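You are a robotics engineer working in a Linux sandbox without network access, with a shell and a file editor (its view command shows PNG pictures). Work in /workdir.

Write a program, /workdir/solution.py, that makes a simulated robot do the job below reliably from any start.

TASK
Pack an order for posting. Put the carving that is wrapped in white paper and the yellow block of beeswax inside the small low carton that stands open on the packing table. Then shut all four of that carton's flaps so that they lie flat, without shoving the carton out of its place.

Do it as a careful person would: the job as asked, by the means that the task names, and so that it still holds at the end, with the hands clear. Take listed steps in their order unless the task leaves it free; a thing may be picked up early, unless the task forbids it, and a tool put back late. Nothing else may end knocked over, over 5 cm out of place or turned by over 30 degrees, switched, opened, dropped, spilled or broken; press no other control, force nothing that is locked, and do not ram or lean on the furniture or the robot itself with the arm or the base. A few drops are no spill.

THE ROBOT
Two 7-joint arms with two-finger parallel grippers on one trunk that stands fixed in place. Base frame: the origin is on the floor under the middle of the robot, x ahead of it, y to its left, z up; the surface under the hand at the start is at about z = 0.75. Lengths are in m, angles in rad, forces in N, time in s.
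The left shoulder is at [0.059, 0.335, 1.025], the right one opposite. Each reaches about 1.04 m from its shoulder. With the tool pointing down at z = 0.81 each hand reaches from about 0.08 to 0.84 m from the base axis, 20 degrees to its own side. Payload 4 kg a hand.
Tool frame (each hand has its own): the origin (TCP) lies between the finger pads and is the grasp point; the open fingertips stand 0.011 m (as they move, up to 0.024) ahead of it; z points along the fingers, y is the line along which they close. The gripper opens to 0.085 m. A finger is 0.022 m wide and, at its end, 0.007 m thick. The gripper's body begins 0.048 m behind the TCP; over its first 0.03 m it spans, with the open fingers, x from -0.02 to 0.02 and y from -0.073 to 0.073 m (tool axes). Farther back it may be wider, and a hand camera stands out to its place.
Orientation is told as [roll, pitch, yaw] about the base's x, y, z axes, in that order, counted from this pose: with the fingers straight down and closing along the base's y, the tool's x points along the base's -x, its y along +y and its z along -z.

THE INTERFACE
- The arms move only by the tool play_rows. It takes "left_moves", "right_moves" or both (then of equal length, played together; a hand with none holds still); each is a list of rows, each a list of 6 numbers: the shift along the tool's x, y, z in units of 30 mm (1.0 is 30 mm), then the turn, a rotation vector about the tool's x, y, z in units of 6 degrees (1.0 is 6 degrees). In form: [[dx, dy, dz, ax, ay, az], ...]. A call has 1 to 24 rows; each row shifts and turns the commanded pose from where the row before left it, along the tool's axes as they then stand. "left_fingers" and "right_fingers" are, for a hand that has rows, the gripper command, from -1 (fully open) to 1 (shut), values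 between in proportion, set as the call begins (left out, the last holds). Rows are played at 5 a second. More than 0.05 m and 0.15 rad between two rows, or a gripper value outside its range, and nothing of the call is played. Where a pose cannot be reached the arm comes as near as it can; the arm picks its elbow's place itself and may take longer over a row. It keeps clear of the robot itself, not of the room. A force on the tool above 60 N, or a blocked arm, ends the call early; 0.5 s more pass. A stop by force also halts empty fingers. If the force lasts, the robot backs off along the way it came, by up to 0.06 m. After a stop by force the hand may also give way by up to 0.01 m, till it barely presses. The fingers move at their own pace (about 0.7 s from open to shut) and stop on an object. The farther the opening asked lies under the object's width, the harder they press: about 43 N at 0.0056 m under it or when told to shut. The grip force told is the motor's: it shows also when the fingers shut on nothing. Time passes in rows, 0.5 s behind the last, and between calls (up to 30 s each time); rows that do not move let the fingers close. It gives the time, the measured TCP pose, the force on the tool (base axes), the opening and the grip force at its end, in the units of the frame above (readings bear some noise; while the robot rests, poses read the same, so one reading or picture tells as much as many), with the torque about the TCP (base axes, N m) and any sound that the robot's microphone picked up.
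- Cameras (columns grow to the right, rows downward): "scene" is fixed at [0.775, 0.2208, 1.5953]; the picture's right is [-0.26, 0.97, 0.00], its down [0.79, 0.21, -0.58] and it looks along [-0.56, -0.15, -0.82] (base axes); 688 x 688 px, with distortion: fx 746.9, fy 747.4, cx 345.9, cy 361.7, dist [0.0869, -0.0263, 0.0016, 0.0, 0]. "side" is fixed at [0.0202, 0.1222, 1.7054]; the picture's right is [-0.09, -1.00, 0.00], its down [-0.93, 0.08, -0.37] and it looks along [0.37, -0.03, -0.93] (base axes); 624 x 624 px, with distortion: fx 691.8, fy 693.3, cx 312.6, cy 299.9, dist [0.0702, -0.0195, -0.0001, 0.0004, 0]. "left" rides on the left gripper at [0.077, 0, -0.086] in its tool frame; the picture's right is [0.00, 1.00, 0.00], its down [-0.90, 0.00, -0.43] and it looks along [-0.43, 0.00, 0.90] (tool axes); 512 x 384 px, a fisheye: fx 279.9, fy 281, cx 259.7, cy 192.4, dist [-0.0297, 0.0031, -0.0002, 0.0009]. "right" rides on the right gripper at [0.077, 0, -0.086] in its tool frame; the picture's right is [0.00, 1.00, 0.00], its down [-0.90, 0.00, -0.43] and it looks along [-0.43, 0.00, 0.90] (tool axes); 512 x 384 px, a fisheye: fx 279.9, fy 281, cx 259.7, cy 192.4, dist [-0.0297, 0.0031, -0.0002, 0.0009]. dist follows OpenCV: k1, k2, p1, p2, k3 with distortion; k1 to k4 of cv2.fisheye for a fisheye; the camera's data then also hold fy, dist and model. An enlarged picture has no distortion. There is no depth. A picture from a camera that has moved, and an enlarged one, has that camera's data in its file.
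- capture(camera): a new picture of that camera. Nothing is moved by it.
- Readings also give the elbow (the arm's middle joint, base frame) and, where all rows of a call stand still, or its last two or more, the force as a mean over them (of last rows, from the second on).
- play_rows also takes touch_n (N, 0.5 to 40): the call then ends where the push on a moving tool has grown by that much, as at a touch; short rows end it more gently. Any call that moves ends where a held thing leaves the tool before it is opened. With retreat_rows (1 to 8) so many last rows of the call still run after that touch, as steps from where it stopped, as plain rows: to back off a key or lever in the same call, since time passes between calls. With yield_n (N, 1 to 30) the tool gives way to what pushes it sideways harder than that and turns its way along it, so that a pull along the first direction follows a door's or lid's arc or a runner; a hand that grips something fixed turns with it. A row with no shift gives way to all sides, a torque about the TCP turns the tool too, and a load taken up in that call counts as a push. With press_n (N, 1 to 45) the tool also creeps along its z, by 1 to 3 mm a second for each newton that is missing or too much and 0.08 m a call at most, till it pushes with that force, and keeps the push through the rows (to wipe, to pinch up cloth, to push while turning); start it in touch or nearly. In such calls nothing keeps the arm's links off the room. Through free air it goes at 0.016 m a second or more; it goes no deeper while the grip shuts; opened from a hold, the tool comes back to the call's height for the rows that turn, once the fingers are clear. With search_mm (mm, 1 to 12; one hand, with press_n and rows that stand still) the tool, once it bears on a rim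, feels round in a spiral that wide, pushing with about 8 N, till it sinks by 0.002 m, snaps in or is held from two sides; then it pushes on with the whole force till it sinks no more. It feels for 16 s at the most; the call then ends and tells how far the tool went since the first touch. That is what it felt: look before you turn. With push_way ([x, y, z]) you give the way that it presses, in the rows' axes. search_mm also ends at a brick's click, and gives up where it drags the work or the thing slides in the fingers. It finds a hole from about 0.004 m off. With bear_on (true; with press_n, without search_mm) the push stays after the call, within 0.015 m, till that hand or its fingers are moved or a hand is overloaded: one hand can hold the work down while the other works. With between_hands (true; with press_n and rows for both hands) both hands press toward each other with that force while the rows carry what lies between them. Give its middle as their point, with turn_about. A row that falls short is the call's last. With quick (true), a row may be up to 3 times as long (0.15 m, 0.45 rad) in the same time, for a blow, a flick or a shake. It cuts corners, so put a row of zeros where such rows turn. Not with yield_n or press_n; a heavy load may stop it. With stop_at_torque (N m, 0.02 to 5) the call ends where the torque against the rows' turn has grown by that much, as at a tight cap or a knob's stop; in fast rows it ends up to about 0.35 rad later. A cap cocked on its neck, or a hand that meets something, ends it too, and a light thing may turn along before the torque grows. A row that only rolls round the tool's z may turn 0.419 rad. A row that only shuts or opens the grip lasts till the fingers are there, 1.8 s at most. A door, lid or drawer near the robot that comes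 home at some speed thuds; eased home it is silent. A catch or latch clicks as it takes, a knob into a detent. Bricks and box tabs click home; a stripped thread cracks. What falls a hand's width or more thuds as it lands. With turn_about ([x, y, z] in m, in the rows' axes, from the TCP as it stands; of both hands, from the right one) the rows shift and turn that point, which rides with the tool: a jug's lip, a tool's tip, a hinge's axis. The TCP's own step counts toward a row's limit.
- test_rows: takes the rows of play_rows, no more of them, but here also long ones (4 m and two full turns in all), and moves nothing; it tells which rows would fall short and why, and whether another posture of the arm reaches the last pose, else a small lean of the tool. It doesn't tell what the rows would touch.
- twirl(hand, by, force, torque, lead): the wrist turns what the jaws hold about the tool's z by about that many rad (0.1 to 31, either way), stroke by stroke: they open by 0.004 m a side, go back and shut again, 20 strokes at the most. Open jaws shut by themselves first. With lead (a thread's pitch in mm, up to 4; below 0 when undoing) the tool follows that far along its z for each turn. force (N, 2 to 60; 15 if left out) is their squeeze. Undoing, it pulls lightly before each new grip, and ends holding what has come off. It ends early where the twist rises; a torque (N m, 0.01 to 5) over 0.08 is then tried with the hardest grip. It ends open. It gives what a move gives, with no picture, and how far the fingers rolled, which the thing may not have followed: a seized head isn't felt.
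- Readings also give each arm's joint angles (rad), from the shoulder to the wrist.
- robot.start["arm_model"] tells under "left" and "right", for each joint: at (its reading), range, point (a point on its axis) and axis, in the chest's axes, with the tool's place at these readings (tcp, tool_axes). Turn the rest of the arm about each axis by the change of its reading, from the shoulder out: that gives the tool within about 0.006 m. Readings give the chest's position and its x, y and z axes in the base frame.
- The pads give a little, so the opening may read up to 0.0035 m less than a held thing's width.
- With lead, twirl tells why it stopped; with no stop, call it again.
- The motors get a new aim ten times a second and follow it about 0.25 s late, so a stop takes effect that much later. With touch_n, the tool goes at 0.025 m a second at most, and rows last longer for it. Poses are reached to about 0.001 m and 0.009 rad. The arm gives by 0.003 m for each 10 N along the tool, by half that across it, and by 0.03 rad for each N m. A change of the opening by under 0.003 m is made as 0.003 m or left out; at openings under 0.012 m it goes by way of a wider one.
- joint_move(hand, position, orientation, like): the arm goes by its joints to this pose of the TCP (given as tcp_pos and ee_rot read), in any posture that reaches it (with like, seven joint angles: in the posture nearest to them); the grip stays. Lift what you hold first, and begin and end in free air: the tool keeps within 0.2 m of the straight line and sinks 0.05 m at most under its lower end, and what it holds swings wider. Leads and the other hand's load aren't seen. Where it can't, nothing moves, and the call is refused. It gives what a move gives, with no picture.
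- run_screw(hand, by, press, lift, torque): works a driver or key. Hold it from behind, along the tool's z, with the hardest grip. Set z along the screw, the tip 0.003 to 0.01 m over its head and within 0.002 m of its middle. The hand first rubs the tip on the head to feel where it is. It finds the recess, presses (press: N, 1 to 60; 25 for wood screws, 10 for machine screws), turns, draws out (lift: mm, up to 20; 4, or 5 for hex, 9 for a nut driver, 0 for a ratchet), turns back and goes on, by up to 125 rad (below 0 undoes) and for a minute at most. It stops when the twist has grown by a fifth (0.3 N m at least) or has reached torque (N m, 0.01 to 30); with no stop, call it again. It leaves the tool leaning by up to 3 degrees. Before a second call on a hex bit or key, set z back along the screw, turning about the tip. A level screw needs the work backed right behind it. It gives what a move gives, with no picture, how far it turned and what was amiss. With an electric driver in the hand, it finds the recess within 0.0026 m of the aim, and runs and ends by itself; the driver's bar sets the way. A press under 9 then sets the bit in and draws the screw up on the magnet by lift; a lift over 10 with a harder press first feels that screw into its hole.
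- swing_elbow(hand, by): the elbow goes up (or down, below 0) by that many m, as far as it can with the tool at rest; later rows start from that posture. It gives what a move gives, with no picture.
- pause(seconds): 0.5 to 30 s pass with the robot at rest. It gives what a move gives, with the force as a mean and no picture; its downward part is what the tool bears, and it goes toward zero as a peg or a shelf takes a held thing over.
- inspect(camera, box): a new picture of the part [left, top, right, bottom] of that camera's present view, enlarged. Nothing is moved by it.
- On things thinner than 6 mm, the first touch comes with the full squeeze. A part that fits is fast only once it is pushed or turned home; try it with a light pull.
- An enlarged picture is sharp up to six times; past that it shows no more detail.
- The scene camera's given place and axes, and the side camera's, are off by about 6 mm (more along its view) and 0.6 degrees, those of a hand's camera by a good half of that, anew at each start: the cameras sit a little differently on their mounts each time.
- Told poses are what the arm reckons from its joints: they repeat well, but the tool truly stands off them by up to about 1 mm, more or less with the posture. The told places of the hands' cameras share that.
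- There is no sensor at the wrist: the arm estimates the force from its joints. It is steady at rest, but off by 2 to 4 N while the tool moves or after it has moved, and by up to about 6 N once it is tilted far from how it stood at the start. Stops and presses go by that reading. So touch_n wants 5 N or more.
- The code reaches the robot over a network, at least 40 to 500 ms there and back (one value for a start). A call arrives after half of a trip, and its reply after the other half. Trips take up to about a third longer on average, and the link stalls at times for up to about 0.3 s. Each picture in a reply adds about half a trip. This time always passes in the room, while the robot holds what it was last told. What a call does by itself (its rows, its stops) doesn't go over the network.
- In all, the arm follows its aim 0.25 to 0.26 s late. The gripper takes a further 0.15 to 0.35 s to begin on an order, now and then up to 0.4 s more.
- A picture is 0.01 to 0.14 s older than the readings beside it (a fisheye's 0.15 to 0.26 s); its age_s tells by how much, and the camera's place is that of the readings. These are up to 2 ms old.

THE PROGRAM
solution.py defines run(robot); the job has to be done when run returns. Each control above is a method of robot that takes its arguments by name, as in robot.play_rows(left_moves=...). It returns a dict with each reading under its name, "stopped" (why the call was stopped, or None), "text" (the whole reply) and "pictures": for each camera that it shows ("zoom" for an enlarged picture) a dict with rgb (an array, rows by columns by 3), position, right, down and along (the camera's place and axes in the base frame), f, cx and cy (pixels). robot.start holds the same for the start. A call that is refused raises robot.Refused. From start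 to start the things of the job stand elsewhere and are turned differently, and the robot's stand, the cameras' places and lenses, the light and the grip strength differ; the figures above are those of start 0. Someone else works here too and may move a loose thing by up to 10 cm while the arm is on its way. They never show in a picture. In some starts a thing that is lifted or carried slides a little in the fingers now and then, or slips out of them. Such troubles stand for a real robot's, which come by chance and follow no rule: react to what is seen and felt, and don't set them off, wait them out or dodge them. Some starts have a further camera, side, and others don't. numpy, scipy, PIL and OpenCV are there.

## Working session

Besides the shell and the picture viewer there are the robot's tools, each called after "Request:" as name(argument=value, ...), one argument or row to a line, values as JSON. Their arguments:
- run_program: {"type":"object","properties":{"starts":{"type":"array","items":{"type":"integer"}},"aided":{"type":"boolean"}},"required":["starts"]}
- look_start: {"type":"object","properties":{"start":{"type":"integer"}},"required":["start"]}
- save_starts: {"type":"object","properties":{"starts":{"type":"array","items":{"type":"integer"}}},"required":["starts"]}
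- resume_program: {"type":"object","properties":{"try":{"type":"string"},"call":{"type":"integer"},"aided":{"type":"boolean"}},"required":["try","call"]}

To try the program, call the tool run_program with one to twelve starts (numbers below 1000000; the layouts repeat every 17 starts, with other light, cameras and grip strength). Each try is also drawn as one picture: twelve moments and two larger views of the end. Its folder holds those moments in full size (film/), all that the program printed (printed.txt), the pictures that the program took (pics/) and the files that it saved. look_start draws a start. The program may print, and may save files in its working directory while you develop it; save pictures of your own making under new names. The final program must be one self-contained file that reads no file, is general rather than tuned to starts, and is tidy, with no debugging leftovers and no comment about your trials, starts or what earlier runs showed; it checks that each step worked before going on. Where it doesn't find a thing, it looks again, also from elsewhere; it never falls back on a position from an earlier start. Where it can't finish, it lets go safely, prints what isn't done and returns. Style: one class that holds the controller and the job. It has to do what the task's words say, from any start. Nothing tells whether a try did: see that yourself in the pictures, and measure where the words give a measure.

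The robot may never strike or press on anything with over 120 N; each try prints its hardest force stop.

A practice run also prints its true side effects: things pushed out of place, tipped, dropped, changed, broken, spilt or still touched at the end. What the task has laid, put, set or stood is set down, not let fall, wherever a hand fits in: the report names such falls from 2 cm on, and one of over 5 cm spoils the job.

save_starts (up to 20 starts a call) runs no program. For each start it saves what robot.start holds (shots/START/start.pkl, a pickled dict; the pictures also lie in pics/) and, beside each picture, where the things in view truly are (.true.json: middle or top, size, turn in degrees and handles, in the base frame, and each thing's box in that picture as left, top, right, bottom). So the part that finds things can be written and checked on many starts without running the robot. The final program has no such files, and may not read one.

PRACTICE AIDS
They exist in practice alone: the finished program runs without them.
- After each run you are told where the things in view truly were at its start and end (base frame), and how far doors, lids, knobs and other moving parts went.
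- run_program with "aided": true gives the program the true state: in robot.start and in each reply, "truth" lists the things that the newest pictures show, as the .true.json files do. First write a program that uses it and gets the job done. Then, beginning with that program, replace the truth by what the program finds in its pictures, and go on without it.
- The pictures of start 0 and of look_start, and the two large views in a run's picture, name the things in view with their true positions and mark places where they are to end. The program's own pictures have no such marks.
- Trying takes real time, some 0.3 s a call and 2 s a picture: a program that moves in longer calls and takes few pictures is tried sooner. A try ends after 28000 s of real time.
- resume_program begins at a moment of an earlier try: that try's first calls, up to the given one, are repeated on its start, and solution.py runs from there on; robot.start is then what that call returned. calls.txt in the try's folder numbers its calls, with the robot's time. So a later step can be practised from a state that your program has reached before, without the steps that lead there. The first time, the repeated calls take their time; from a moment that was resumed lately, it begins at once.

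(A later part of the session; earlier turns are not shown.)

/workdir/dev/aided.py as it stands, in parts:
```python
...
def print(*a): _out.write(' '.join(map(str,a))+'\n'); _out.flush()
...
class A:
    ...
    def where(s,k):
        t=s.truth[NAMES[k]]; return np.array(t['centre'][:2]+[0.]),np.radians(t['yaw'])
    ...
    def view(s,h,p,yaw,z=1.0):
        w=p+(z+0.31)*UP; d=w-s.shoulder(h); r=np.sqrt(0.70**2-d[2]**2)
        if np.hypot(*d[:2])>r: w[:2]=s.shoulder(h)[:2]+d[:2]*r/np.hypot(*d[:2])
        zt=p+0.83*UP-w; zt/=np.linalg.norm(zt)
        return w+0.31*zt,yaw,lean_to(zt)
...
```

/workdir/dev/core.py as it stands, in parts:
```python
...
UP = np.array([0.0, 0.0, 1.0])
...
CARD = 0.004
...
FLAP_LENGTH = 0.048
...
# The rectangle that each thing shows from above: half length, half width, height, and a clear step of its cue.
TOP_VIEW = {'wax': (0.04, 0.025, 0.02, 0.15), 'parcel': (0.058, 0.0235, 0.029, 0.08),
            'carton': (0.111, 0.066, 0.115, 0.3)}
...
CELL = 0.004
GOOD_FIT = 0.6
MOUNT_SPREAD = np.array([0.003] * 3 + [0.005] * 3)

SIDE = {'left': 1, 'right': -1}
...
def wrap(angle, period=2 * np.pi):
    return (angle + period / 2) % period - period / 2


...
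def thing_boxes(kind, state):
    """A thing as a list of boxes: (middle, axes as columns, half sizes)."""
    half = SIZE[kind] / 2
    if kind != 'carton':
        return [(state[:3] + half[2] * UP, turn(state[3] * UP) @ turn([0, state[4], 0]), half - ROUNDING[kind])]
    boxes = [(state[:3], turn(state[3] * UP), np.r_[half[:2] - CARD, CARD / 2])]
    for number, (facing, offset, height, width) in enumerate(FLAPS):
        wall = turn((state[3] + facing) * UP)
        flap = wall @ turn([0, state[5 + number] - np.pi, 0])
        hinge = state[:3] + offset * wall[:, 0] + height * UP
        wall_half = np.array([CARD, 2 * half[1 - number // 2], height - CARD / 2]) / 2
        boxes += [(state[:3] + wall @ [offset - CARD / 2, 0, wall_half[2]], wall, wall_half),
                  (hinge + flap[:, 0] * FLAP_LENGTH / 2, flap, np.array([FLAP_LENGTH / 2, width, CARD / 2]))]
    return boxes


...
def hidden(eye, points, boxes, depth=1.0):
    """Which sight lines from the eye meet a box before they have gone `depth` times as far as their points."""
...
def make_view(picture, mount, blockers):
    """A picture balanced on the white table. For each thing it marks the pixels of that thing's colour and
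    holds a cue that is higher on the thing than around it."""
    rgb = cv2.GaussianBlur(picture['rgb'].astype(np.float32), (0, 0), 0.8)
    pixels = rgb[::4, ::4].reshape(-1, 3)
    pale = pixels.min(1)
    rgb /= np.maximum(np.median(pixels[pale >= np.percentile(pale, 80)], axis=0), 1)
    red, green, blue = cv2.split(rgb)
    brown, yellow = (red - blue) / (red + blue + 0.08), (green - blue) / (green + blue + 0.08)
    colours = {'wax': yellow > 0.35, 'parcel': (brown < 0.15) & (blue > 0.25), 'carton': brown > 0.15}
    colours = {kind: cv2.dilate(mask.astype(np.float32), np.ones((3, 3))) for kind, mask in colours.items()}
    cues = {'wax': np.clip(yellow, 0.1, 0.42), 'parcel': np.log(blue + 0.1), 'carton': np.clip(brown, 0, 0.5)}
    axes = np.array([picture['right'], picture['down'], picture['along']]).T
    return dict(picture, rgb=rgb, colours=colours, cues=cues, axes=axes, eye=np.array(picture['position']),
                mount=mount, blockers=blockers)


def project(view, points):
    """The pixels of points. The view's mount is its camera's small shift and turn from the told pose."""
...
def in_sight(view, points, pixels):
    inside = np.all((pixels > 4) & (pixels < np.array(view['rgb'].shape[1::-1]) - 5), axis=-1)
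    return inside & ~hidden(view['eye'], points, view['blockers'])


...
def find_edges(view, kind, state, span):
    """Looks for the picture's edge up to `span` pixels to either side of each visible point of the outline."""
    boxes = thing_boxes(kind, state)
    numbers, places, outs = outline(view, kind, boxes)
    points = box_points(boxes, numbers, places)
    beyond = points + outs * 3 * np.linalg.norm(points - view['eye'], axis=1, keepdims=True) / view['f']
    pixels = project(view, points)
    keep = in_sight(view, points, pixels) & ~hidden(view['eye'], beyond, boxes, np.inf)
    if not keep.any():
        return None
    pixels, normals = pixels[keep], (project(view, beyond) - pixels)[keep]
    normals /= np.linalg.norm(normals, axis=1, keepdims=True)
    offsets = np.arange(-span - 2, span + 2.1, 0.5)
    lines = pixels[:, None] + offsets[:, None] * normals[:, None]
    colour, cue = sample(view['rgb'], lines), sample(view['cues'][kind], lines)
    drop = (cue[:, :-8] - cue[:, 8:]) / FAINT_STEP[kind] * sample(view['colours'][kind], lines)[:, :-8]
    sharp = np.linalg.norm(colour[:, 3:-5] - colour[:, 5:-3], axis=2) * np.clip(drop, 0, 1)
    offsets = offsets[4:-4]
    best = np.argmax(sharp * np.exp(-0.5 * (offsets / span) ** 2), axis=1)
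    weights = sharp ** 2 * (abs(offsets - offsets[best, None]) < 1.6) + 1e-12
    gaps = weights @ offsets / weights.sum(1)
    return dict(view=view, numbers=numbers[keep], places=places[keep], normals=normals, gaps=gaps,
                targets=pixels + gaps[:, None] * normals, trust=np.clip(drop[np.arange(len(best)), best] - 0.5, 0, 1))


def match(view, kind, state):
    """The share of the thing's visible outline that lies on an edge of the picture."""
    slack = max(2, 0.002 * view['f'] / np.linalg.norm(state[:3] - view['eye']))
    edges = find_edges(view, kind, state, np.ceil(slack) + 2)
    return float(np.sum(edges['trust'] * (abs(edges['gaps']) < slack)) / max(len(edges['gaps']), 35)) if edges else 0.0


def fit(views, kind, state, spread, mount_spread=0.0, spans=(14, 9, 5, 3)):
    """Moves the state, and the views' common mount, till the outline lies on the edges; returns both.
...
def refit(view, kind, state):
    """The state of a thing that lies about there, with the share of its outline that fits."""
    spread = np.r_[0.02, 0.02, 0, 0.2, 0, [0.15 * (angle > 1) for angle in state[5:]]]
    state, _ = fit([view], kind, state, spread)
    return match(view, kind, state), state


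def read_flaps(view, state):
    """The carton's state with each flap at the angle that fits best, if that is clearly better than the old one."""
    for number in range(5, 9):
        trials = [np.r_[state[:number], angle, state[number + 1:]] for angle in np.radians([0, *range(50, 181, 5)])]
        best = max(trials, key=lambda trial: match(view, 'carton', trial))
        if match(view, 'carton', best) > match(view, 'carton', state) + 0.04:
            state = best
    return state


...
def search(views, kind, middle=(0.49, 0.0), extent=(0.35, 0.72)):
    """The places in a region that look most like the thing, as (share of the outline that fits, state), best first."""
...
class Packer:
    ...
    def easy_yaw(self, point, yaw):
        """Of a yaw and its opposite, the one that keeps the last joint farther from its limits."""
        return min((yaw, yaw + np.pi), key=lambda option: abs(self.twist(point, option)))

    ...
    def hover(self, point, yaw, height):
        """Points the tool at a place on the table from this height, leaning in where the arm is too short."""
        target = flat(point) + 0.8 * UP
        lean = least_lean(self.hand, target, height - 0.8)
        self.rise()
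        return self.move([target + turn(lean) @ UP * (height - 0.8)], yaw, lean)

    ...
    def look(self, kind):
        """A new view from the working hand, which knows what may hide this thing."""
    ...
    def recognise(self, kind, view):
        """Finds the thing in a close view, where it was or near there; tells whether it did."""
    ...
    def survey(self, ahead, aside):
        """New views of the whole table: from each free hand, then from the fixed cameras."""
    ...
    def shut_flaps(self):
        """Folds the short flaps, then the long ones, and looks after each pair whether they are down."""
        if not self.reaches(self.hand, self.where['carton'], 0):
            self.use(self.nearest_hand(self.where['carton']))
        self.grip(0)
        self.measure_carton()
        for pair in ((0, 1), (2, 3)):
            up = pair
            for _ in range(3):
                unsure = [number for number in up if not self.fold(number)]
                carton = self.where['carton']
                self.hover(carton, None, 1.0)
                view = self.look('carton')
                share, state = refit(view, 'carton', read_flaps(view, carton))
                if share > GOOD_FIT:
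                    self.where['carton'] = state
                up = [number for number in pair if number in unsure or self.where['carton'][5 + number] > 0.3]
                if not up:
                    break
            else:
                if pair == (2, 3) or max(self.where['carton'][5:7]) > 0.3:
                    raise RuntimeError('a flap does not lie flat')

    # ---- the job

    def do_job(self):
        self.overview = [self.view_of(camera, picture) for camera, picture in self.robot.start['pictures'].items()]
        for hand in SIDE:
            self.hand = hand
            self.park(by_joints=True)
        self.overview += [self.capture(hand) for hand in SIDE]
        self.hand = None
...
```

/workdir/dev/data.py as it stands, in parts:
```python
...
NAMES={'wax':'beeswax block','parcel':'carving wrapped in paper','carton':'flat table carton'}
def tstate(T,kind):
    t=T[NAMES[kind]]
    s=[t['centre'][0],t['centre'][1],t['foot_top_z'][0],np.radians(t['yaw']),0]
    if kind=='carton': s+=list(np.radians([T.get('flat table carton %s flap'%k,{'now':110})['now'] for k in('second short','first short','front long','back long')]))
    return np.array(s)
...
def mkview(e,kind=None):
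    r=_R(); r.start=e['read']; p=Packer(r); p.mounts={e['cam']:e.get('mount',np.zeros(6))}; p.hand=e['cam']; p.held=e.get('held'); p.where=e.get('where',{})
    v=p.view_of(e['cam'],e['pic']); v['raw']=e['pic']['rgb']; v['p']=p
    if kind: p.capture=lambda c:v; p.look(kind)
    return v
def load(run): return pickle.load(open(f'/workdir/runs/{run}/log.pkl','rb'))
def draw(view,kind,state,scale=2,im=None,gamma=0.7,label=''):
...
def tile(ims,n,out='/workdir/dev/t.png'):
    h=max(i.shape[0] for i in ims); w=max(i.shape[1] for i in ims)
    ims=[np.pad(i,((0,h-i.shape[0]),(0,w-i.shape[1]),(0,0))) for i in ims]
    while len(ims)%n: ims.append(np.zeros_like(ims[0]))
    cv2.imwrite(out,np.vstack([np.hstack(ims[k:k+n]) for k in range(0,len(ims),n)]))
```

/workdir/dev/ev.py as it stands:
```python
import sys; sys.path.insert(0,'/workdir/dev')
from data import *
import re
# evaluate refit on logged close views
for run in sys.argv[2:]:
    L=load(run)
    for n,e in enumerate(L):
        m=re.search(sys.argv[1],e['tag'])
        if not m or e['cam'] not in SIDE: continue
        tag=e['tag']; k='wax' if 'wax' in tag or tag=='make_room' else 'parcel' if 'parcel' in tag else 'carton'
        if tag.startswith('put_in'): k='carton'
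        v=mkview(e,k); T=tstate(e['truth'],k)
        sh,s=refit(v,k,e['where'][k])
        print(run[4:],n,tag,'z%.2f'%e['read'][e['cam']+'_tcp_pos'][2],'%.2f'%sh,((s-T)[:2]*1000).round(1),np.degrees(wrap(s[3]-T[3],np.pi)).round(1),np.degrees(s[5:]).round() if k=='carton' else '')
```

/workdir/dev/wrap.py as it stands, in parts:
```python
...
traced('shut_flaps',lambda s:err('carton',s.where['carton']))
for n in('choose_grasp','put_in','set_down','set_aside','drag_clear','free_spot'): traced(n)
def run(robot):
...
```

```bash
cd /workdir; sed -n 295,525p dev/core.py
```

```text
    """The places in a region that look most like the thing, as (share of the outline that fits, state), best first."""
    grid, yaws = table_grid(middle, extent), np.radians(np.arange(0, 180, 10))
    slope = ground_slopes(views, kind, grid)
    steep = np.linalg.norm(slope, axis=-1) + 1e-9
    cells = np.ceil(np.hypot(*TOP_VIEW[kind][:2]) / CELL) + 1
    x, y = np.mgrid[-cells:cells + 1, -cells:cells + 1] * CELL
    scores = np.zeros((len(yaws),) + steep.shape)
    for score, yaw in zip(scores, yaws):
        for side in range(4):
            (c, s, _), (depth, span) = unit(yaw + side * np.pi / 2), np.roll(TOP_VIEW[kind][:2], side)
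            line = np.maximum(1 - abs(c * x + s * y - depth) / CELL, 0) * (abs(c * y - s * x) < 0.9 * span)
            facing = (np.maximum(slope @ [-c, -s] / steep, 0) ** 8 * steep).astype(np.float32)
            score += np.sqrt(abs(cv2.filter2D(facing, -1, line / line.sum(), borderType=cv2.BORDER_CONSTANT)))
    found = []
    for _ in range(4):
        k, i, j = np.unravel_index(np.argmax(scores), scores.shape)
        score = (scores[k, i, j] / 4) ** 2
        scores[:, np.linalg.norm(grid - grid[i, j], axis=-1) < 0.03] = 0
        state = np.r_[grid[i, j], yaws[k], 0, [FLAP_OPEN] * 4 if kind == 'carton' else []]
        fits = sorted((refit(view, kind, state) for view in views), key=lambda result: -result[0])
        found.append((score * np.mean([share for share, _ in fits[:3]]), *fits[0]))
    return [result[1:] for result in sorted(found, key=lambda result: -result[0])]


class Packer:
    """The controller and the job."""

    def __init__(self, robot):
        self.robot = robot
        self.reading = robot.start
        self.aim = {hand: self.pose(hand) for hand in SIDE}
        self.mounts = {}
        self.where = {}
        self.hand = None
        self.held = None
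        self.blocked = []
        self.to_do = ['put the beeswax into the carton', 'put the carving into the carton', 'shut the flaps']

    # ---- moving

    def pose(self, hand):
        """The measured TCP as (position, yaw, lean)."""
        roll, pitch, yaw = self.reading[hand + '_ee_rot']
        frame = turn(yaw * UP) @ turn([0, pitch, 0]) @ turn([roll, 0, 0])
        lean = np.cross(UP, frame[:, 2]) / np.sinc(np.arccos(min(frame[2, 2], 1)) / np.pi)
        ahead = turn(-lean) @ frame[:, 0]
        return np.array(self.reading[hand + '_tcp_pos']), np.arctan2(ahead[1], ahead[0]), lean

    def opening(self):
        return self.reading[self.hand + '_width']

    def twist(self, point, yaw):
        """The angle that the last joint would have at this pose."""
        position, old_yaw, _ = self.pose(self.hand)
        turned = yaw - old_yaw - bearing(self.hand, point) + bearing(self.hand, position)
        return wrap(self.reading[self.hand + '_joint angles'][6] - SIDE[self.hand] * turned)

    def easy_yaw(self, point, yaw):
        """Of a yaw and its opposite, the one that keeps the last joint farther from its limits."""
        return min((yaw, yaw + np.pi), key=lambda option: abs(self.twist(point, option)))

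    def move(self, points, yaw=None, lean=None, step=0.04, **options):
        """Takes the working hand through the points in straight lines; tells whether it got to the last."""
        hand, rows = self.hand, []
        here, here_yaw, here_lean = self.aim[hand]
        turning = 0 if yaw is None else wrap(yaw - here_yaw)
        if abs(turning) > 0.3:
            turning = (bearing(hand, points[0]) - bearing(hand, here)
                       - SIDE[hand] * (self.twist(points[0], yaw) - self.reading[hand + '_joint angles'][6]))
            turning += wrap(yaw - here_yaw - turning)
        for point in points:
            tilting = (least_lean(hand, point) if lean is None else lean) - here_lean
            count = int(max(np.linalg.norm(point - here) / step, (abs(turning) + np.linalg.norm(tilting)) / 0.14)) + 1
            axes = [tool_axes(here_yaw + t * turning, here_lean + t * tilting) for t in np.linspace(0, 1, count + 1)]
            rows += [np.r_[(point - here) @ a / count / 0.03, cv2.Rodrigues(a.T @ b)[0].ravel() / np.radians(6)].tolist()
                     for a, b in zip(axes, axes[1:])]
            here, here_yaw, here_lean, turning = point, here_yaw + turning, here_lean + tilting, 0
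        rows.append([0.0] * 6)
        for first in range(0, len(rows), 24):
            self.reading = self.robot.play_rows(**{hand + '_moves': rows[first:first + 24]}, **options)
            if self.reading['stopped']:
                break
        position, yaw, lean = self.pose(hand)
        errors = position - here, wrap(yaw - here_yaw), lean - here_lean
        arrived = not self.reading['stopped'] and np.linalg.norm(errors[0]) < 0.004 and np.linalg.norm(np.r_[errors[1:]]) < 0.03
        # Rows add to the commanded pose, which is not told: follow it, drawn toward what is measured.
        pull = 0.4 if arrived and 'press_n' not in options else 1
        self.aim[hand] = tuple(aim + pull * error for aim, error in zip((here, here_yaw, here_lean), errors))
        return arrived

    def grip(self, opening):
        command = 1 - 2 * min(opening, FULL_OPENING) / FULL_OPENING
        self.reading = self.robot.play_rows(**{self.hand + '_moves': [[0.0] * 6], self.hand + '_fingers': command})

    def rise(self):
        position = self.aim[self.hand][0]
        return position[2] > CARRY - 0.005 or self.move([flat(position) + CARRY * UP])

    def hover(self, point, yaw, height):
        """Points the tool at a place on the table from this height, leaning in where the arm is too short."""
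        target = flat(point) + 0.8 * UP
        lean = least_lean(self.hand, target, height - 0.8)
        self.rise()
        return self.move([target + turn(lean) @ UP * (height - 0.8)], yaw, lean)

    def park(self, by_joints=False):
        """Takes the working hand out to its own side; by joints, it also gets its elbow up."""
        side = SIDE[self.hand]
        place, yaw = [0.42, 0.55 * side, 1.1], wrap(np.pi + 0.55 * side)
        self.rise()
        if by_joints:
            try:
                self.reading = self.robot.joint_move(hand=self.hand, position=place, orientation=[0.0, 0.0, yaw],
                                                     like=ELBOW_UP)
                self.aim[self.hand] = self.pose(self.hand)
                return
            except self.robot.Refused:
                pass
        self.move([np.array(place)], yaw)

    def use(self, hand):
        if self.hand not in (None, hand):
            self.park()
        self.hand = hand

    def reaches(self, hand, state, lean):
        return np.linalg.norm(least_lean(hand, flat(state) + 0.86 * UP)) <= lean

    def nearest_hand(self, state):
        return min(SIDE, key=lambda hand: np.linalg.norm(from_shoulder(hand, state)))

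    # ---- looking

    def view_of(self, camera, picture):
        blockers = []
        if camera in SIDE:
            position, yaw, lean = self.pose(camera)
            blockers = gripper_boxes(position, tool_axes(yaw, lean), self.reading[camera + '_width'])
        return make_view(picture, self.mounts.get(camera, np.zeros(6)), blockers)

    def capture(self, camera):
        reply = self.robot.capture(camera=camera)
        return self.view_of(camera, reply['pictures'][camera])

    def look(self, kind):
        """A new view from the working hand, which knows what may hide this thing."""
        view = self.capture(self.hand)
        if kind != 'carton':
            view['blockers'] += thing_boxes('carton', self.where['carton'])
        elif self.held:
            view['blockers'] += [(middle, axes, half + 0.008) for middle, axes, half in thing_boxes(*self.in_hand())]
        return view

    def recognise(self, kind, view):
        """Finds the thing in a close view, where it was or near there; tells whether it did."""
        old = self.where[kind]
        results = [refit(view, kind, old)]
        if results[0][0] < 0.8 and kind == 'carton':
            results.append(refit(view, kind, read_flaps(view, old)))
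        if max(share for share, _ in results) < 0.8:
            results += search([view], kind, old[:2], (0.22, 0.22))
        share, state = max(results, key=lambda result: result[0])
        if share > GOOD_FIT:
            self.where[kind] = state
        return share > GOOD_FIT

    def inspect(self, kind):
        """Looks at the place of a thing from close by, if need be from both its ends; tells whether it is there."""
        state = self.where[kind]
        yaw = self.easy_yaw(state, state[3])
        for other in (yaw, self.easy_yaw(state, yaw + np.pi / 2)):
            self.hover(state, other, 1.0 if kind == 'carton' else 0.96)
            if self.recognise(kind, self.look(kind)):
                return True
        return False

    def survey(self, ahead, aside):
        """New views of the whole table: from each free hand, then from the fixed cameras."""
        views = []
        for hand in [self.hand] if self.held else SIDE:
            self.use(hand)
            self.rise()
            self.move([np.array([ahead, aside * SIDE[hand], 1.1])], np.pi)
            views.append(self.capture(hand))
        self.park()
        return views + [self.capture(camera) for camera in self.robot.start['pictures'] if camera not in SIDE]

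    def locate(self, kind):
        """Finds a thing from close by. If it is not where it was, searches the table from several places."""
        hand = self.hand
        if self.inspect(kind):
            return
        for ahead, aside in ((0.5, 0.25), (0.4, 0.1), (0.55, 0.4)):
            for _, state in search(self.survey(ahead, aside), kind)[:2]:
                self.where[kind] = state
                self.use(hand if self.held else self.nearest_hand(state))
                if self.inspect(kind):
                    return
        raise RuntimeError(f'the {kind} was not found')

    def measure_carton(self):
        """Finds the carton. A hand's first two views of it, from opposite sides, also tell how its camera sits."""
        if self.hand in self.mounts:
            return self.locate('carton')
        state, views = self.where['carton'], []
        for side in (-1, 1):
            self.hover(state, bearing(self.hand, state) + side * np.pi / 2, 1.0)
            views.append(self.look('carton'))
        self.recognise('carton', views[-1])
        state = self.where['carton']
        spread = np.r_[0.02, 0.02, 0, 0.2, 0, 0.03 * (state[5:] > 1)]
        state, mount = fit(views, 'carton', state, spread, MOUNT_SPREAD)
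        if min(match(dict(view, mount=mount), 'carton', state) for view in views) > GOOD_FIT:
            self.where['carton'], self.mounts[self.hand] = state, mount
        else:
            self.locate('carton')

    def in_carton(self, kind):
        carton = self.where['carton']
        offset = (self.where[kind][:3] - carton[:3]) @ turn(carton[3] * UP)
        return bool(np.all(abs(offset[:2]) < SIZE['carton'][:2] / 2 - 0.015))

    def in_hand(self):
        """The held thing's kind, and its state by the way it was gripped."""
        kind, shift, drop = self.held
        position, yaw, _ = self.pose(self.hand)
        return kind, np.r_[position + shift * unit(yaw) - drop * UP, yaw, 0]

    # ---- picking and placing

    def choose_grasp(self, kind):
```

```bash
cd /workdir; cat > /tmp/w.py <<'E'
import sys; sys.path.insert(0,'/workdir/dev')
from data import *
L=load('008_start8')
for n,e in enumerate(L): print(n,e['tag'],e['cam'],end=' | ')
ims=[]
for n in (9,15,32,33):
    e=L[n]; v=mkview(e,'wax'); sh,s=refit(v,'wax',e['where']['wax'])
    im=draw(v,'wax',s,scale=3,label=str(n)); c=project(v,s[:3]+0.013*UP)*3
    x,y=int(c[0]),int(c[1]); x0=max(0,x-330); y0=max(0,y-280)
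    ims.append(im[y0:y0+560,x0:x0+660]); print(n,sh)
tile(ims,2)
E
python3 /tmp/w.py
```

```text
0 start scene | 1 start right | 2 start left | 3 start side | 4 start left | 5 start right | 6 measure_carton left | 7 measure_carton left | 8 start left | 9 pick_wax left | 10 measure_carton left | 11 start left | 12 pick_wax left | 13 measure_carton left | 14 start left | 15 pick_wax left | 16 measure_carton left | 17 start left | 18 pick_wax left | 19 measure_carton left | 20 start left | 21 pick_wax left | 22 measure_carton left | 23 start left | 24 pick_wax left | 25 measure_carton left | 26 start left | 27 pick_wax left | 28 measure_carton left | 29 start left | 30 pick_wax left | 31 put_in_wax left | 32 start left | 33 make_room left | 34 measure_carton right | 35 measure_carton right | 36 start right | 37 pick_parcel right | 38 measure_carton right | 39 start right | 40 pick_parcel right | 41 put_in_parcel right | 42 start right | 43 measure_carton right | 44 shut_flaps right | 45 shut_flaps right | 46 shut_flaps right | 9 0.5505875945091248
15 0.611478328704834
32 0.6039840579032898
33 0.5701433420181274
```

View /workdir/dev/t.png

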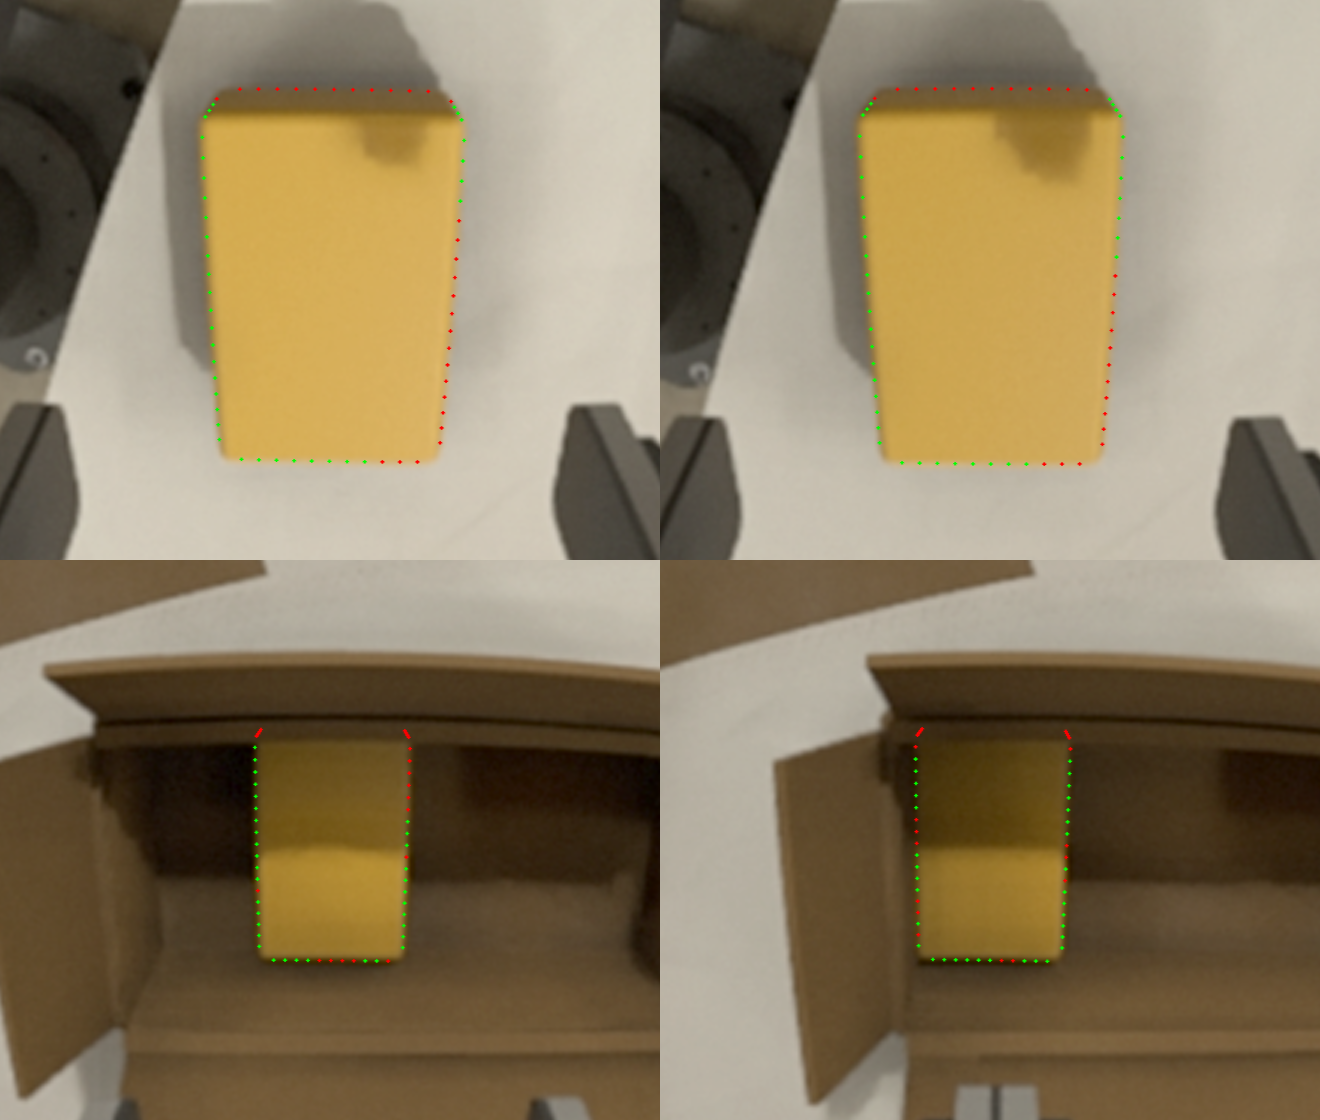

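```bash
cd /workdir; python3 - <<'E'
import re
s=open('dev/core.py').read()
old=s[s.index("        wall_half = np.array([CARD, 2"):s.index("    return boxes\n")]
new='''        wall_half = np.array([CARD / 2, width + 0.001 if number > 1 else half[1], (height - CARD / 2) / 2])
        flap_half = np.array([FLAP_LENGTH / 2 + CARD / 4, width, CARD / 2])
        boxes += [(state[:3] + wall @ [offset - CARD / 2, 0, wall_half[2]], wall, wall_half),
                  (hinge + flap[:, 0] * (FLAP_LENGTH - flap_half[0]), flap, flap_half)]
'''
s=s.replace(old,new)
open('dev/core.py','w').write(s)
E
cat > /tmp/w.py <<'E'
import sys; sys.path.insert(0,'/workdir/dev')
from data import *
V=[]
for run in ('007_start1','007_start12','007_start13','007_start15','008_start8','008_start15'):
    L=load(run)
    for n,e in enumerate(L):
        if e['cam'] not in SIDE or n<6 or NAMES['wax'] not in e['truth']: continue
        if run=='008_start8' and 15<n<29: continue
        T=tstate(e['truth'],'wax'); C=tstate(e['truth'],'carton')
        e['where']={'carton':C}; 
        if T[2]>0.76: continue
        tcp=np.array(e['read'][e['cam']+'_tcp_pos'])
        if np.linalg.norm(tcp[:2]-T[:2])>0.06 or tcp[2]>0.98 or (e['read'][e['cam']+'_width']<0.055 and e['read'][e['cam']+'_width']>0.04 and T[2]>0.7515 and 'parcel' in e['tag']): continue
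        e['held']=None
        v=mkview(e,'wax'); V.append((run[4:],n,v,T))
def ev(name,cue,mask):
    out=[]
    for run,n,v,T in V:
        r,g,b=cv2.split(v['rgb']); y=(g-b)/(g+b+0.08)
        v['cues']['wax']=cue(r,g,b,y).astype(np.float32); v['colours']['wax']=cv2.dilate(mask(r,g,b,y).astype(np.float32),np.ones((3,3)))
        sh,s=refit(v,'wax',T+[0.004,-0.003,0,0.05,0]); out.append(sh)
    print(name,np.array(out))
print([(r,n,T[2]) for r,n,v,T in V])
ev('now',lambda r,g,b,y:np.clip(y,.1,.42),lambda r,g,b,y:y>.35)
ev('m.3',lambda r,g,b,y:np.clip(y,.1,.42),lambda r,g,b,y:y>.3)
ev('m.3 y',lambda r,g,b,y:y,lambda r,g,b,y:y>.3)
ev('old',lambda r,g,b,y:(r+g)/2-b,lambda r,g,b,y:y>.3)
ev('sum',lambda r,g,b,y:(r+g)/2-b+y,lambda r,g,b,y:y>.3)
ev('sum.25',lambda r,g,b,y:(r+g)/2-b+y,lambda r,g,b,y:y>.25)
ev('sum/2',lambda r,g,b,y:((r+g)/2-b+y)/2,lambda r,g,b,y:y>.25)
E
python3 /tmp/w.py
```

```text
[('start1', 9, np.float64(0.75)), ('start1', 10, np.float64(0.75)), ('start1', 11, np.float64(0.75)), ('start1', 12, np.float64(0.75)), ('start1', 16, np.float64(0.754)), ('start12', 9, np.float64(0.75)), ('start12', 10, np.float64(0.75)), ('start12', 11, np.float64(0.75)), ('start12', 12, np.float64(0.75)), ('start12', 16, np.float64(0.754)), ('start13', 9, np.float64(0.75)), ('start13', 10, np.float64(0.75)), ('start13', 11, np.float64(0.75)), ('start13', 12, np.float64(0.75)), ('start13', 16, np.float64(0.754)), ('start15', 9, np.float64(0.75)), ('start15', 10, np.float64(0.75)), ('start15', 11, np.float64(0.75)), ('start15', 12, np.float64(0.75)), ('start15', 16, np.float64(0.754)), ('start8', 8, np.float64(0.75)), ('start8', 9, np.float64(0.75)), ('start8', 11, np.float64(0.75)), ('start8', 12, np.float64(0.75)), ('start8', 14, np.float64(0.75)), ('start8', 15, np.float64(0.75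)), ('start8', 29, np.float64(0.75)), ('start8', 30, np.float64(0.75)), ('start8', 32, np.float64(0.754)), ('start8', 33, np.float64(0.754)), ('start15', 8, np.float64(0.75)), ('start15', 9, np.float64(0.75)), ('start15', 11, np.float64(0.754)), ('start15', 12, np.float64(0.754))]
now [1.   0.98 0.99 0.9  0.   1.   0.98 0.69 0.69 0.   0.91 0.88 0.97 0.94 0.   1.   0.97 1.   0.9  0.   1.   0.56 0.77 0.58 0.75 0.6  0.95 0.64 0.47 0.47 1.   0.98 0.64
 0.53]
m.3 [1.   1.   1.   0.97 0.   1.   0.95 0.69 0.69 0.   0.91 0.9  0.97 0.94 0.   1.   1.   1.   0.92 0.   1.   0.9  1.   0.9  0.93 0.92 0.83 0.91 0.48 0.47 1.   1.   0.65
 0.53]
m.3 y [1.   1.   1.   0.98 0.   1.   0.95 0.71 0.69 0.   0.93 0.92 0.98 0.94 0.   1.   1.   1.   0.92 0.   1.   0.88 0.83 0.9  0.89 0.92 0.83 0.93 0.56 0.54 1.   1.   0.69
 0.63]
old [1.   1.   1.   0.92 0.   1.   0.95 0.71 0.71 0.   1.   0.97 0.98 0.91 0.   1.   1.   1.   0.91 0.   1.   0.76 0.89 0.89 0.91 0.91 0.83 0.89 0.84 0.74 1.   1.   0.88
 0.83]
sum [1.   1.   1.   0.98 0.   1.   0.95 0.71 0.69 0.   1.   1.   1.   0.97 0.   1.   1.   1.   0.96 0.   1.   0.93 1.   0.93 0.89 0.96 0.83 0.94 0.85 0.82 1.   1.   0.89
 0.9 ]
sum.25 [1.   1.   1.   0.98 0.   1.   0.95 0.71 0.69 0.   1.   1.   1.   0.97 0.   1.   1.   1.   0.96 0.   1.   0.98 1.   1.   0.83 1.   0.83 1.   0.85 0.82 1.   1.   0.89
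 0.9 ]
sum/2 [1.   1.   1.   0.97 0.   1.   0.95 0.71 0.71 0.   0.99 0.95 0.99 0.92 0.   1.   1.   1.   0.92 0.   1.   0.98 1.   0.99 0.89 1.   0.83 1.   0.78 0.78 1.   1.   0.84
 0.8 ]
```

```bash
cd /workdir; python3 - <<'E'
s=open('dev/core.py').read()
s=s.replace("'wax': yellow > 0.35,","'wax': yellow > 0.29,")
s=s.replace("""    cues = {'wax': np.clip(yellow, 0.1, 0.42), 'parcel': np.log(blue + 0.1), 'carton': np.clip(brown, 0, 0.5)}""",
"""    cues = {'wax': (red + green) / 2 - blue + yellow, 'parcel': np.log(blue + 0.1), 'carton': np.clip(brown, 0, 0.5)}""")
s=s.replace("'wax': (0.04, 0.025, 0.02, 0.15)","'wax': (0.04, 0.025, 0.02, 0.5)")
open('dev/core.py','w').write(s)
E
cat /tmp/g.py; cat > /tmp/w.py <<'E'
import sys; sys.path.insert(0,'/workdir/dev')
from data import *
ims=[]
L=load('007_start12')
for n in (11,):
    e=L[n]; e['where']={'carton':tstate(e['truth'],'carton')}; e['held']=None; v=mkview(e,'wax'); sh,s=refit(v,'wax',tstate(e['truth'],'wax')); ims.append(draw(v,'wax',s,scale=1.5,label=str(n)))
for run,ns in (('008_start15',(-2,-1)),('008_start8',(-1,))):
  L=load(run)
  for n in ns:
    e=L[n]; v=mkview(e,'carton'); T=tstate(e['truth'],'carton'); print(np.degrees(T[5:]))
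    sh,s=refit(v,'carton',np.r_[e['where']['carton'][:5],T[5:]]); ims.append(draw(v,'carton',s,scale=1.5,label=str(n))); print((s-T)[:2]*1000)
tile(ims,2)
E
python3 /tmp/w.py
```

```text
import pickle,json,glob,time,numpy as np
exec(open('/tmp/core2.py').read())
NAMES={'wax':'beeswax block','parcel':'carving wrapped in paper','carton':'flat table carton'}
class R: pass
for cams in (('scene','left','right'),('scene','left','right','side')):
 for grow in (None,):
  out={k:[] for k in SIZE}
  for i in range(17):
    r=R(); r.start=pickle.load(open(f'/workdir/shots/{i}/start.pkl','rb')); T={}
    for f in glob.glob(f'/workdir/shots/{i}/pics/*.true.json'):
        for t in json.load(open(f))['things']:
            if 'top' not in t: T[t['name']]=t
    p=Packer(r); V=[p.view_of(c,r.start['pictures'][c]) for c in cams]
    for k in ('carton','wax','parcel'):
        search(V,k); C=search.last; t=np.array(T[NAMES[k]]['centre'][:2]); d=[np.linalg.norm(c[2][:2]-t) for c in C]
        out[k].append(max([c[0] for c,dd in zip(C,d) if dd<0.03]+[0])/max([c[0] for c,dd in zip(C,d) if dd>0.03]+[.01]))
        if grow:
            for v in V: v['blockers']=v['blockers']+[(m,a,h+grow) for m,a,h in thing_boxes(k,C[0][2])]
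  print(len(cams),grow,{k:np.sort(v)[[0,1,2,3,8]].round(1).tolist() for k,v in out.items()},np.argsort(out['parcel'])[:3])
[-0. -0. -0. -0.]
[2.47 0.95]
[-0. -0. -0. -0.]
[2.22 0.71]
[ -0.   -0.  154.2 144.3]
[-1.77  1.86]
```

View /workdir/dev/t.png

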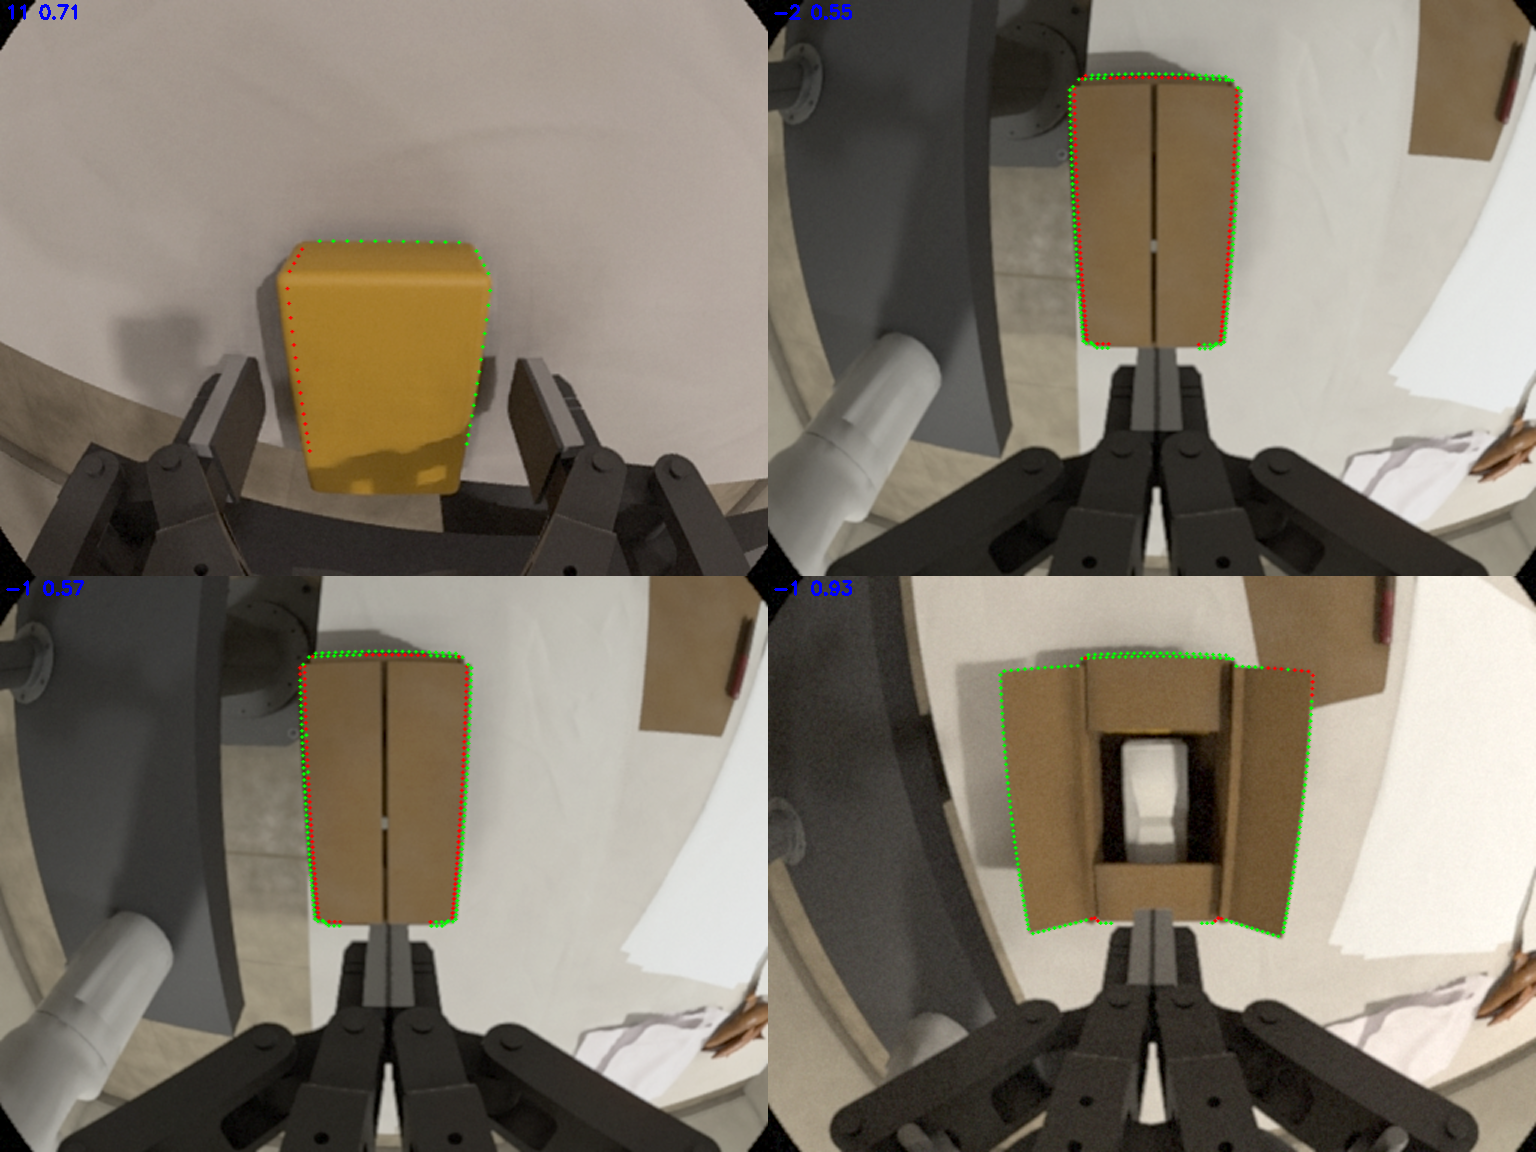

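```bash
cd /workdir; python3 - <<'E'
s=open('dev/core.py').read()
old=s[s.index("    beyond = points + outs * 3"):s.index("    if not keep.any():")]
new='''    beyond = points + outs * np.linalg.norm(points - view['eye'], axis=1, keepdims=True) / view['f'] * [[[0.3]], [[3]]]
    pixels = project(view, points)
    keep = in_sight(view, points, pixels) & ~hidden(view['eye'], beyond, boxes, np.inf).any(0)
'''
s=s.replace(old,new).replace("(project(view, beyond) - pixels)[keep]","(project(view, beyond[1]) - pixels)[keep]")
s=s.replace('''def read_flaps(view, state):
    """The carton's state with each flap at the angle that fits best, if that is clearly better than the old one."""
    for number in range(5, 9):
        trials = [np.r_[state[:number], angle, state[number + 1:]] for angle in np.radians([0, *range(50, 181, 5)])]
''','''def read_flaps(view, state, least=50):
    """The carton's state with each flap at the angle that fits best, if that is clearly better than the old one."""
    for number in range(5, 9):
        trials = [np.r_[state[:number], angle, state[number + 1:]] for angle in np.radians([0, *range(least, 181, 5)])]
''')
open('dev/core.py','w').write(s)
E
cat > /tmp/w.py <<'E'
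import sys; sys.path.insert(0,'/workdir/dev')
from data import *
for run in ('008_start15','008_start8'):
  L=load(run)
  for n,e in enumerate(L):
    if e['tag']!='shut_flaps': continue
    v=mkview(e,'carton'); T=tstate(e['truth'],'carton')
    g=np.r_[e['where']['carton'][:5],T[5:]]
    sh,s=refit(v,'carton',g); 
    r=read_flaps(v,s); r2=read_flaps(v,g); 
    f,_=fit([v],'carton',s,np.r_[0.005,0.005,0,0.05,0,[0.3]*4])
    print(run,n,np.degrees(T[5:]),'%.2f'%sh,(s-T)[:2]*1000,np.degrees(r[5:]),np.degrees(r2[5:]),np.degrees(f[5:]))
E
python3 /tmp/w.py; python3 dev/ev.py 'measure_carton|put_in' 008_start15 | cut -c1-120
```

```text
008_start15 20 [ -0.   -0.  154.2 149.6] 0.84 [2.17 1.22] [  0.     0.   154.02 147.5 ] [ -0.   -0.  154.2 149.6] [  4.92  -0.7  153.52 148.69]
008_start15 21 [ -0.   -0.  154.2 149.6] 0.69 [2.55 0.44] [  0.   0. 154. 155.] [ -0.   -0.  154.2 149.6] [  3.93  -0.34 152.01 133.6 ]
008_start15 22 [-0. -0. -0. -0.] 0.96 [2.17 0.71] [0. 0. 0. 0.] [-0. -0. -0. -0.] [ 2.38 -1.05  9.19  8.68]
008_start15 23 [-0. -0. -0. -0.] 0.95 [2.49 0.77] [0. 0. 0. 0.] [-0. -0. -0. -0.] [ 1.96 -1.21  8.82  8.28]
008_start15 24 [-0. -0. -0. -0.] 0.95 [2.23 0.5 ] [0. 0. 0. 0.] [-0. -0. -0. 50.] [ 2.2  -1.16  8.73  8.53]
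008_start8 44 [ -0.   -0.  154.2 144.3] 0.92 [-2.27  1.79] [  0.     0.   147.38 152.59] [ -0.  -0. 145. 155.] [  4.92  -0.71 146.24 153.53]
008_start8 45 [ -0.   -0.  154.2 144.3] 0.92 [-2.29  1.76] [  0.     0.   147.01 152.54] [ -0.  -0. 145. 150.] [  7.15  -0.69 145.76 153.7 ]
008_start8 46 [ -0.   -0.  154.2 144.3] 0.92 [-1.88  1.41] [  0.     0.   147.37 152.44] [ -0.   -0.  154.2 144.3] [  6.67  -0.5  146.13 153.53]
start15 6 measure_carton z1.00 0.93 [-2.3  0.3] -0.3 [110. 109. 110. 111.]
start15 7 measure_carton z1.00 0.85 [2.3 0.2] -0.2 [109. 110. 108. 110.]
start15 10 put_in_wax z0.94 0.95 [-1.7 -1.1] -0.4 [114. 114. 111. 109.]
start15 13 measure_carton z1.00 0.94 [ 2.8 -1.4] -0.4 [111. 116. 112. 111.]
start15 14 measure_carton z1.00 0.92 [1.3 1.7] -0.1 [116. 111. 110. 113.]
start15 17 put_in_parcel z0.93 0.97 [1.5 2.3] -0.3 [111. 111. 112. 111.]
start15 19 measure_carton z1.00 0.54 [2.  1.4] -0.1 [110. 113. 141. 143.]
```

```bash
cd /workdir; python3 - <<'E'
s=open('dev/core.py').read()
old=s[s.index("    def recognise(self"):s.index("    def survey(self")]
new='''    def recognise(self, kind, view):
        """Seeks the thing in a close view, where it was and near there; tells whether it is surely where it was."""
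        old = self.where[kind]
        results = [refit(view, kind, old)]
        if results[0][0] < SURE_FIT and kind == 'carton':
            results.append(refit(view, kind, read_flaps(view, old)))
        if max(share for share, _ in results) < SURE_FIT:
            results += search([view], kind, old[:2], (0.22, 0.22))
        share, state = max(results, key=lambda result: result[0])
        if share > FAINT_FIT:
            self.where[kind] = state
        return share > GOOD_FIT and np.linalg.norm(state[:2] - old[:2]) < 0.03

    def inspect(self, kind):
        """Looks at a thing from right above it, if need be also from its side; tells whether it is there."""
        for angle in (0, 0, np.pi / 2):
            state = self.where[kind]
            self.hover(state, self.easy_yaw(state, state[3] + angle), 1.0 if kind == 'carton' else 0.96)
            if self.recognise(kind, self.look(kind)):
                return True
        return False

'''
s=s.replace(old,new).replace("GOOD_FIT = 0.6\n","FAINT_FIT, GOOD_FIT, SURE_FIT = 0.45, 0.6, 0.8\n")
old=s[s.index("                share, state = refit(view, 'carton', read_flaps(view, carton))"):s.index("    # ---- the job")]
new='''                state, _ = fit([view], 'carton', read_flaps(view, carton, 95), np.r_[0.01, 0.01, 0, 0.1, 0, [0.3] * 4])
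                if match(view, 'carton', state) > GOOD_FIT:
                    self.where['carton'] = state
                seen_up = [number for number in pair if self.where['carton'][5 + number] > 0.4]
                up = sorted({*unsure, *seen_up})
                if not up:
                    break
            if seen_up or up and pair == (2, 3):
                raise RuntimeError('a flap does not lie flat')

'''
s=s.replace(old,new)
open('dev/core.py','w').write(s)
s=open('dev/wrap.py').read()
s=s.replace("for n in('choose_grasp',","for n in('locate','choose_grasp',")
open('dev/wrap.py','w').write(s)
E
cp dev/wrap.py solution.py
```

```text
(no output)
```

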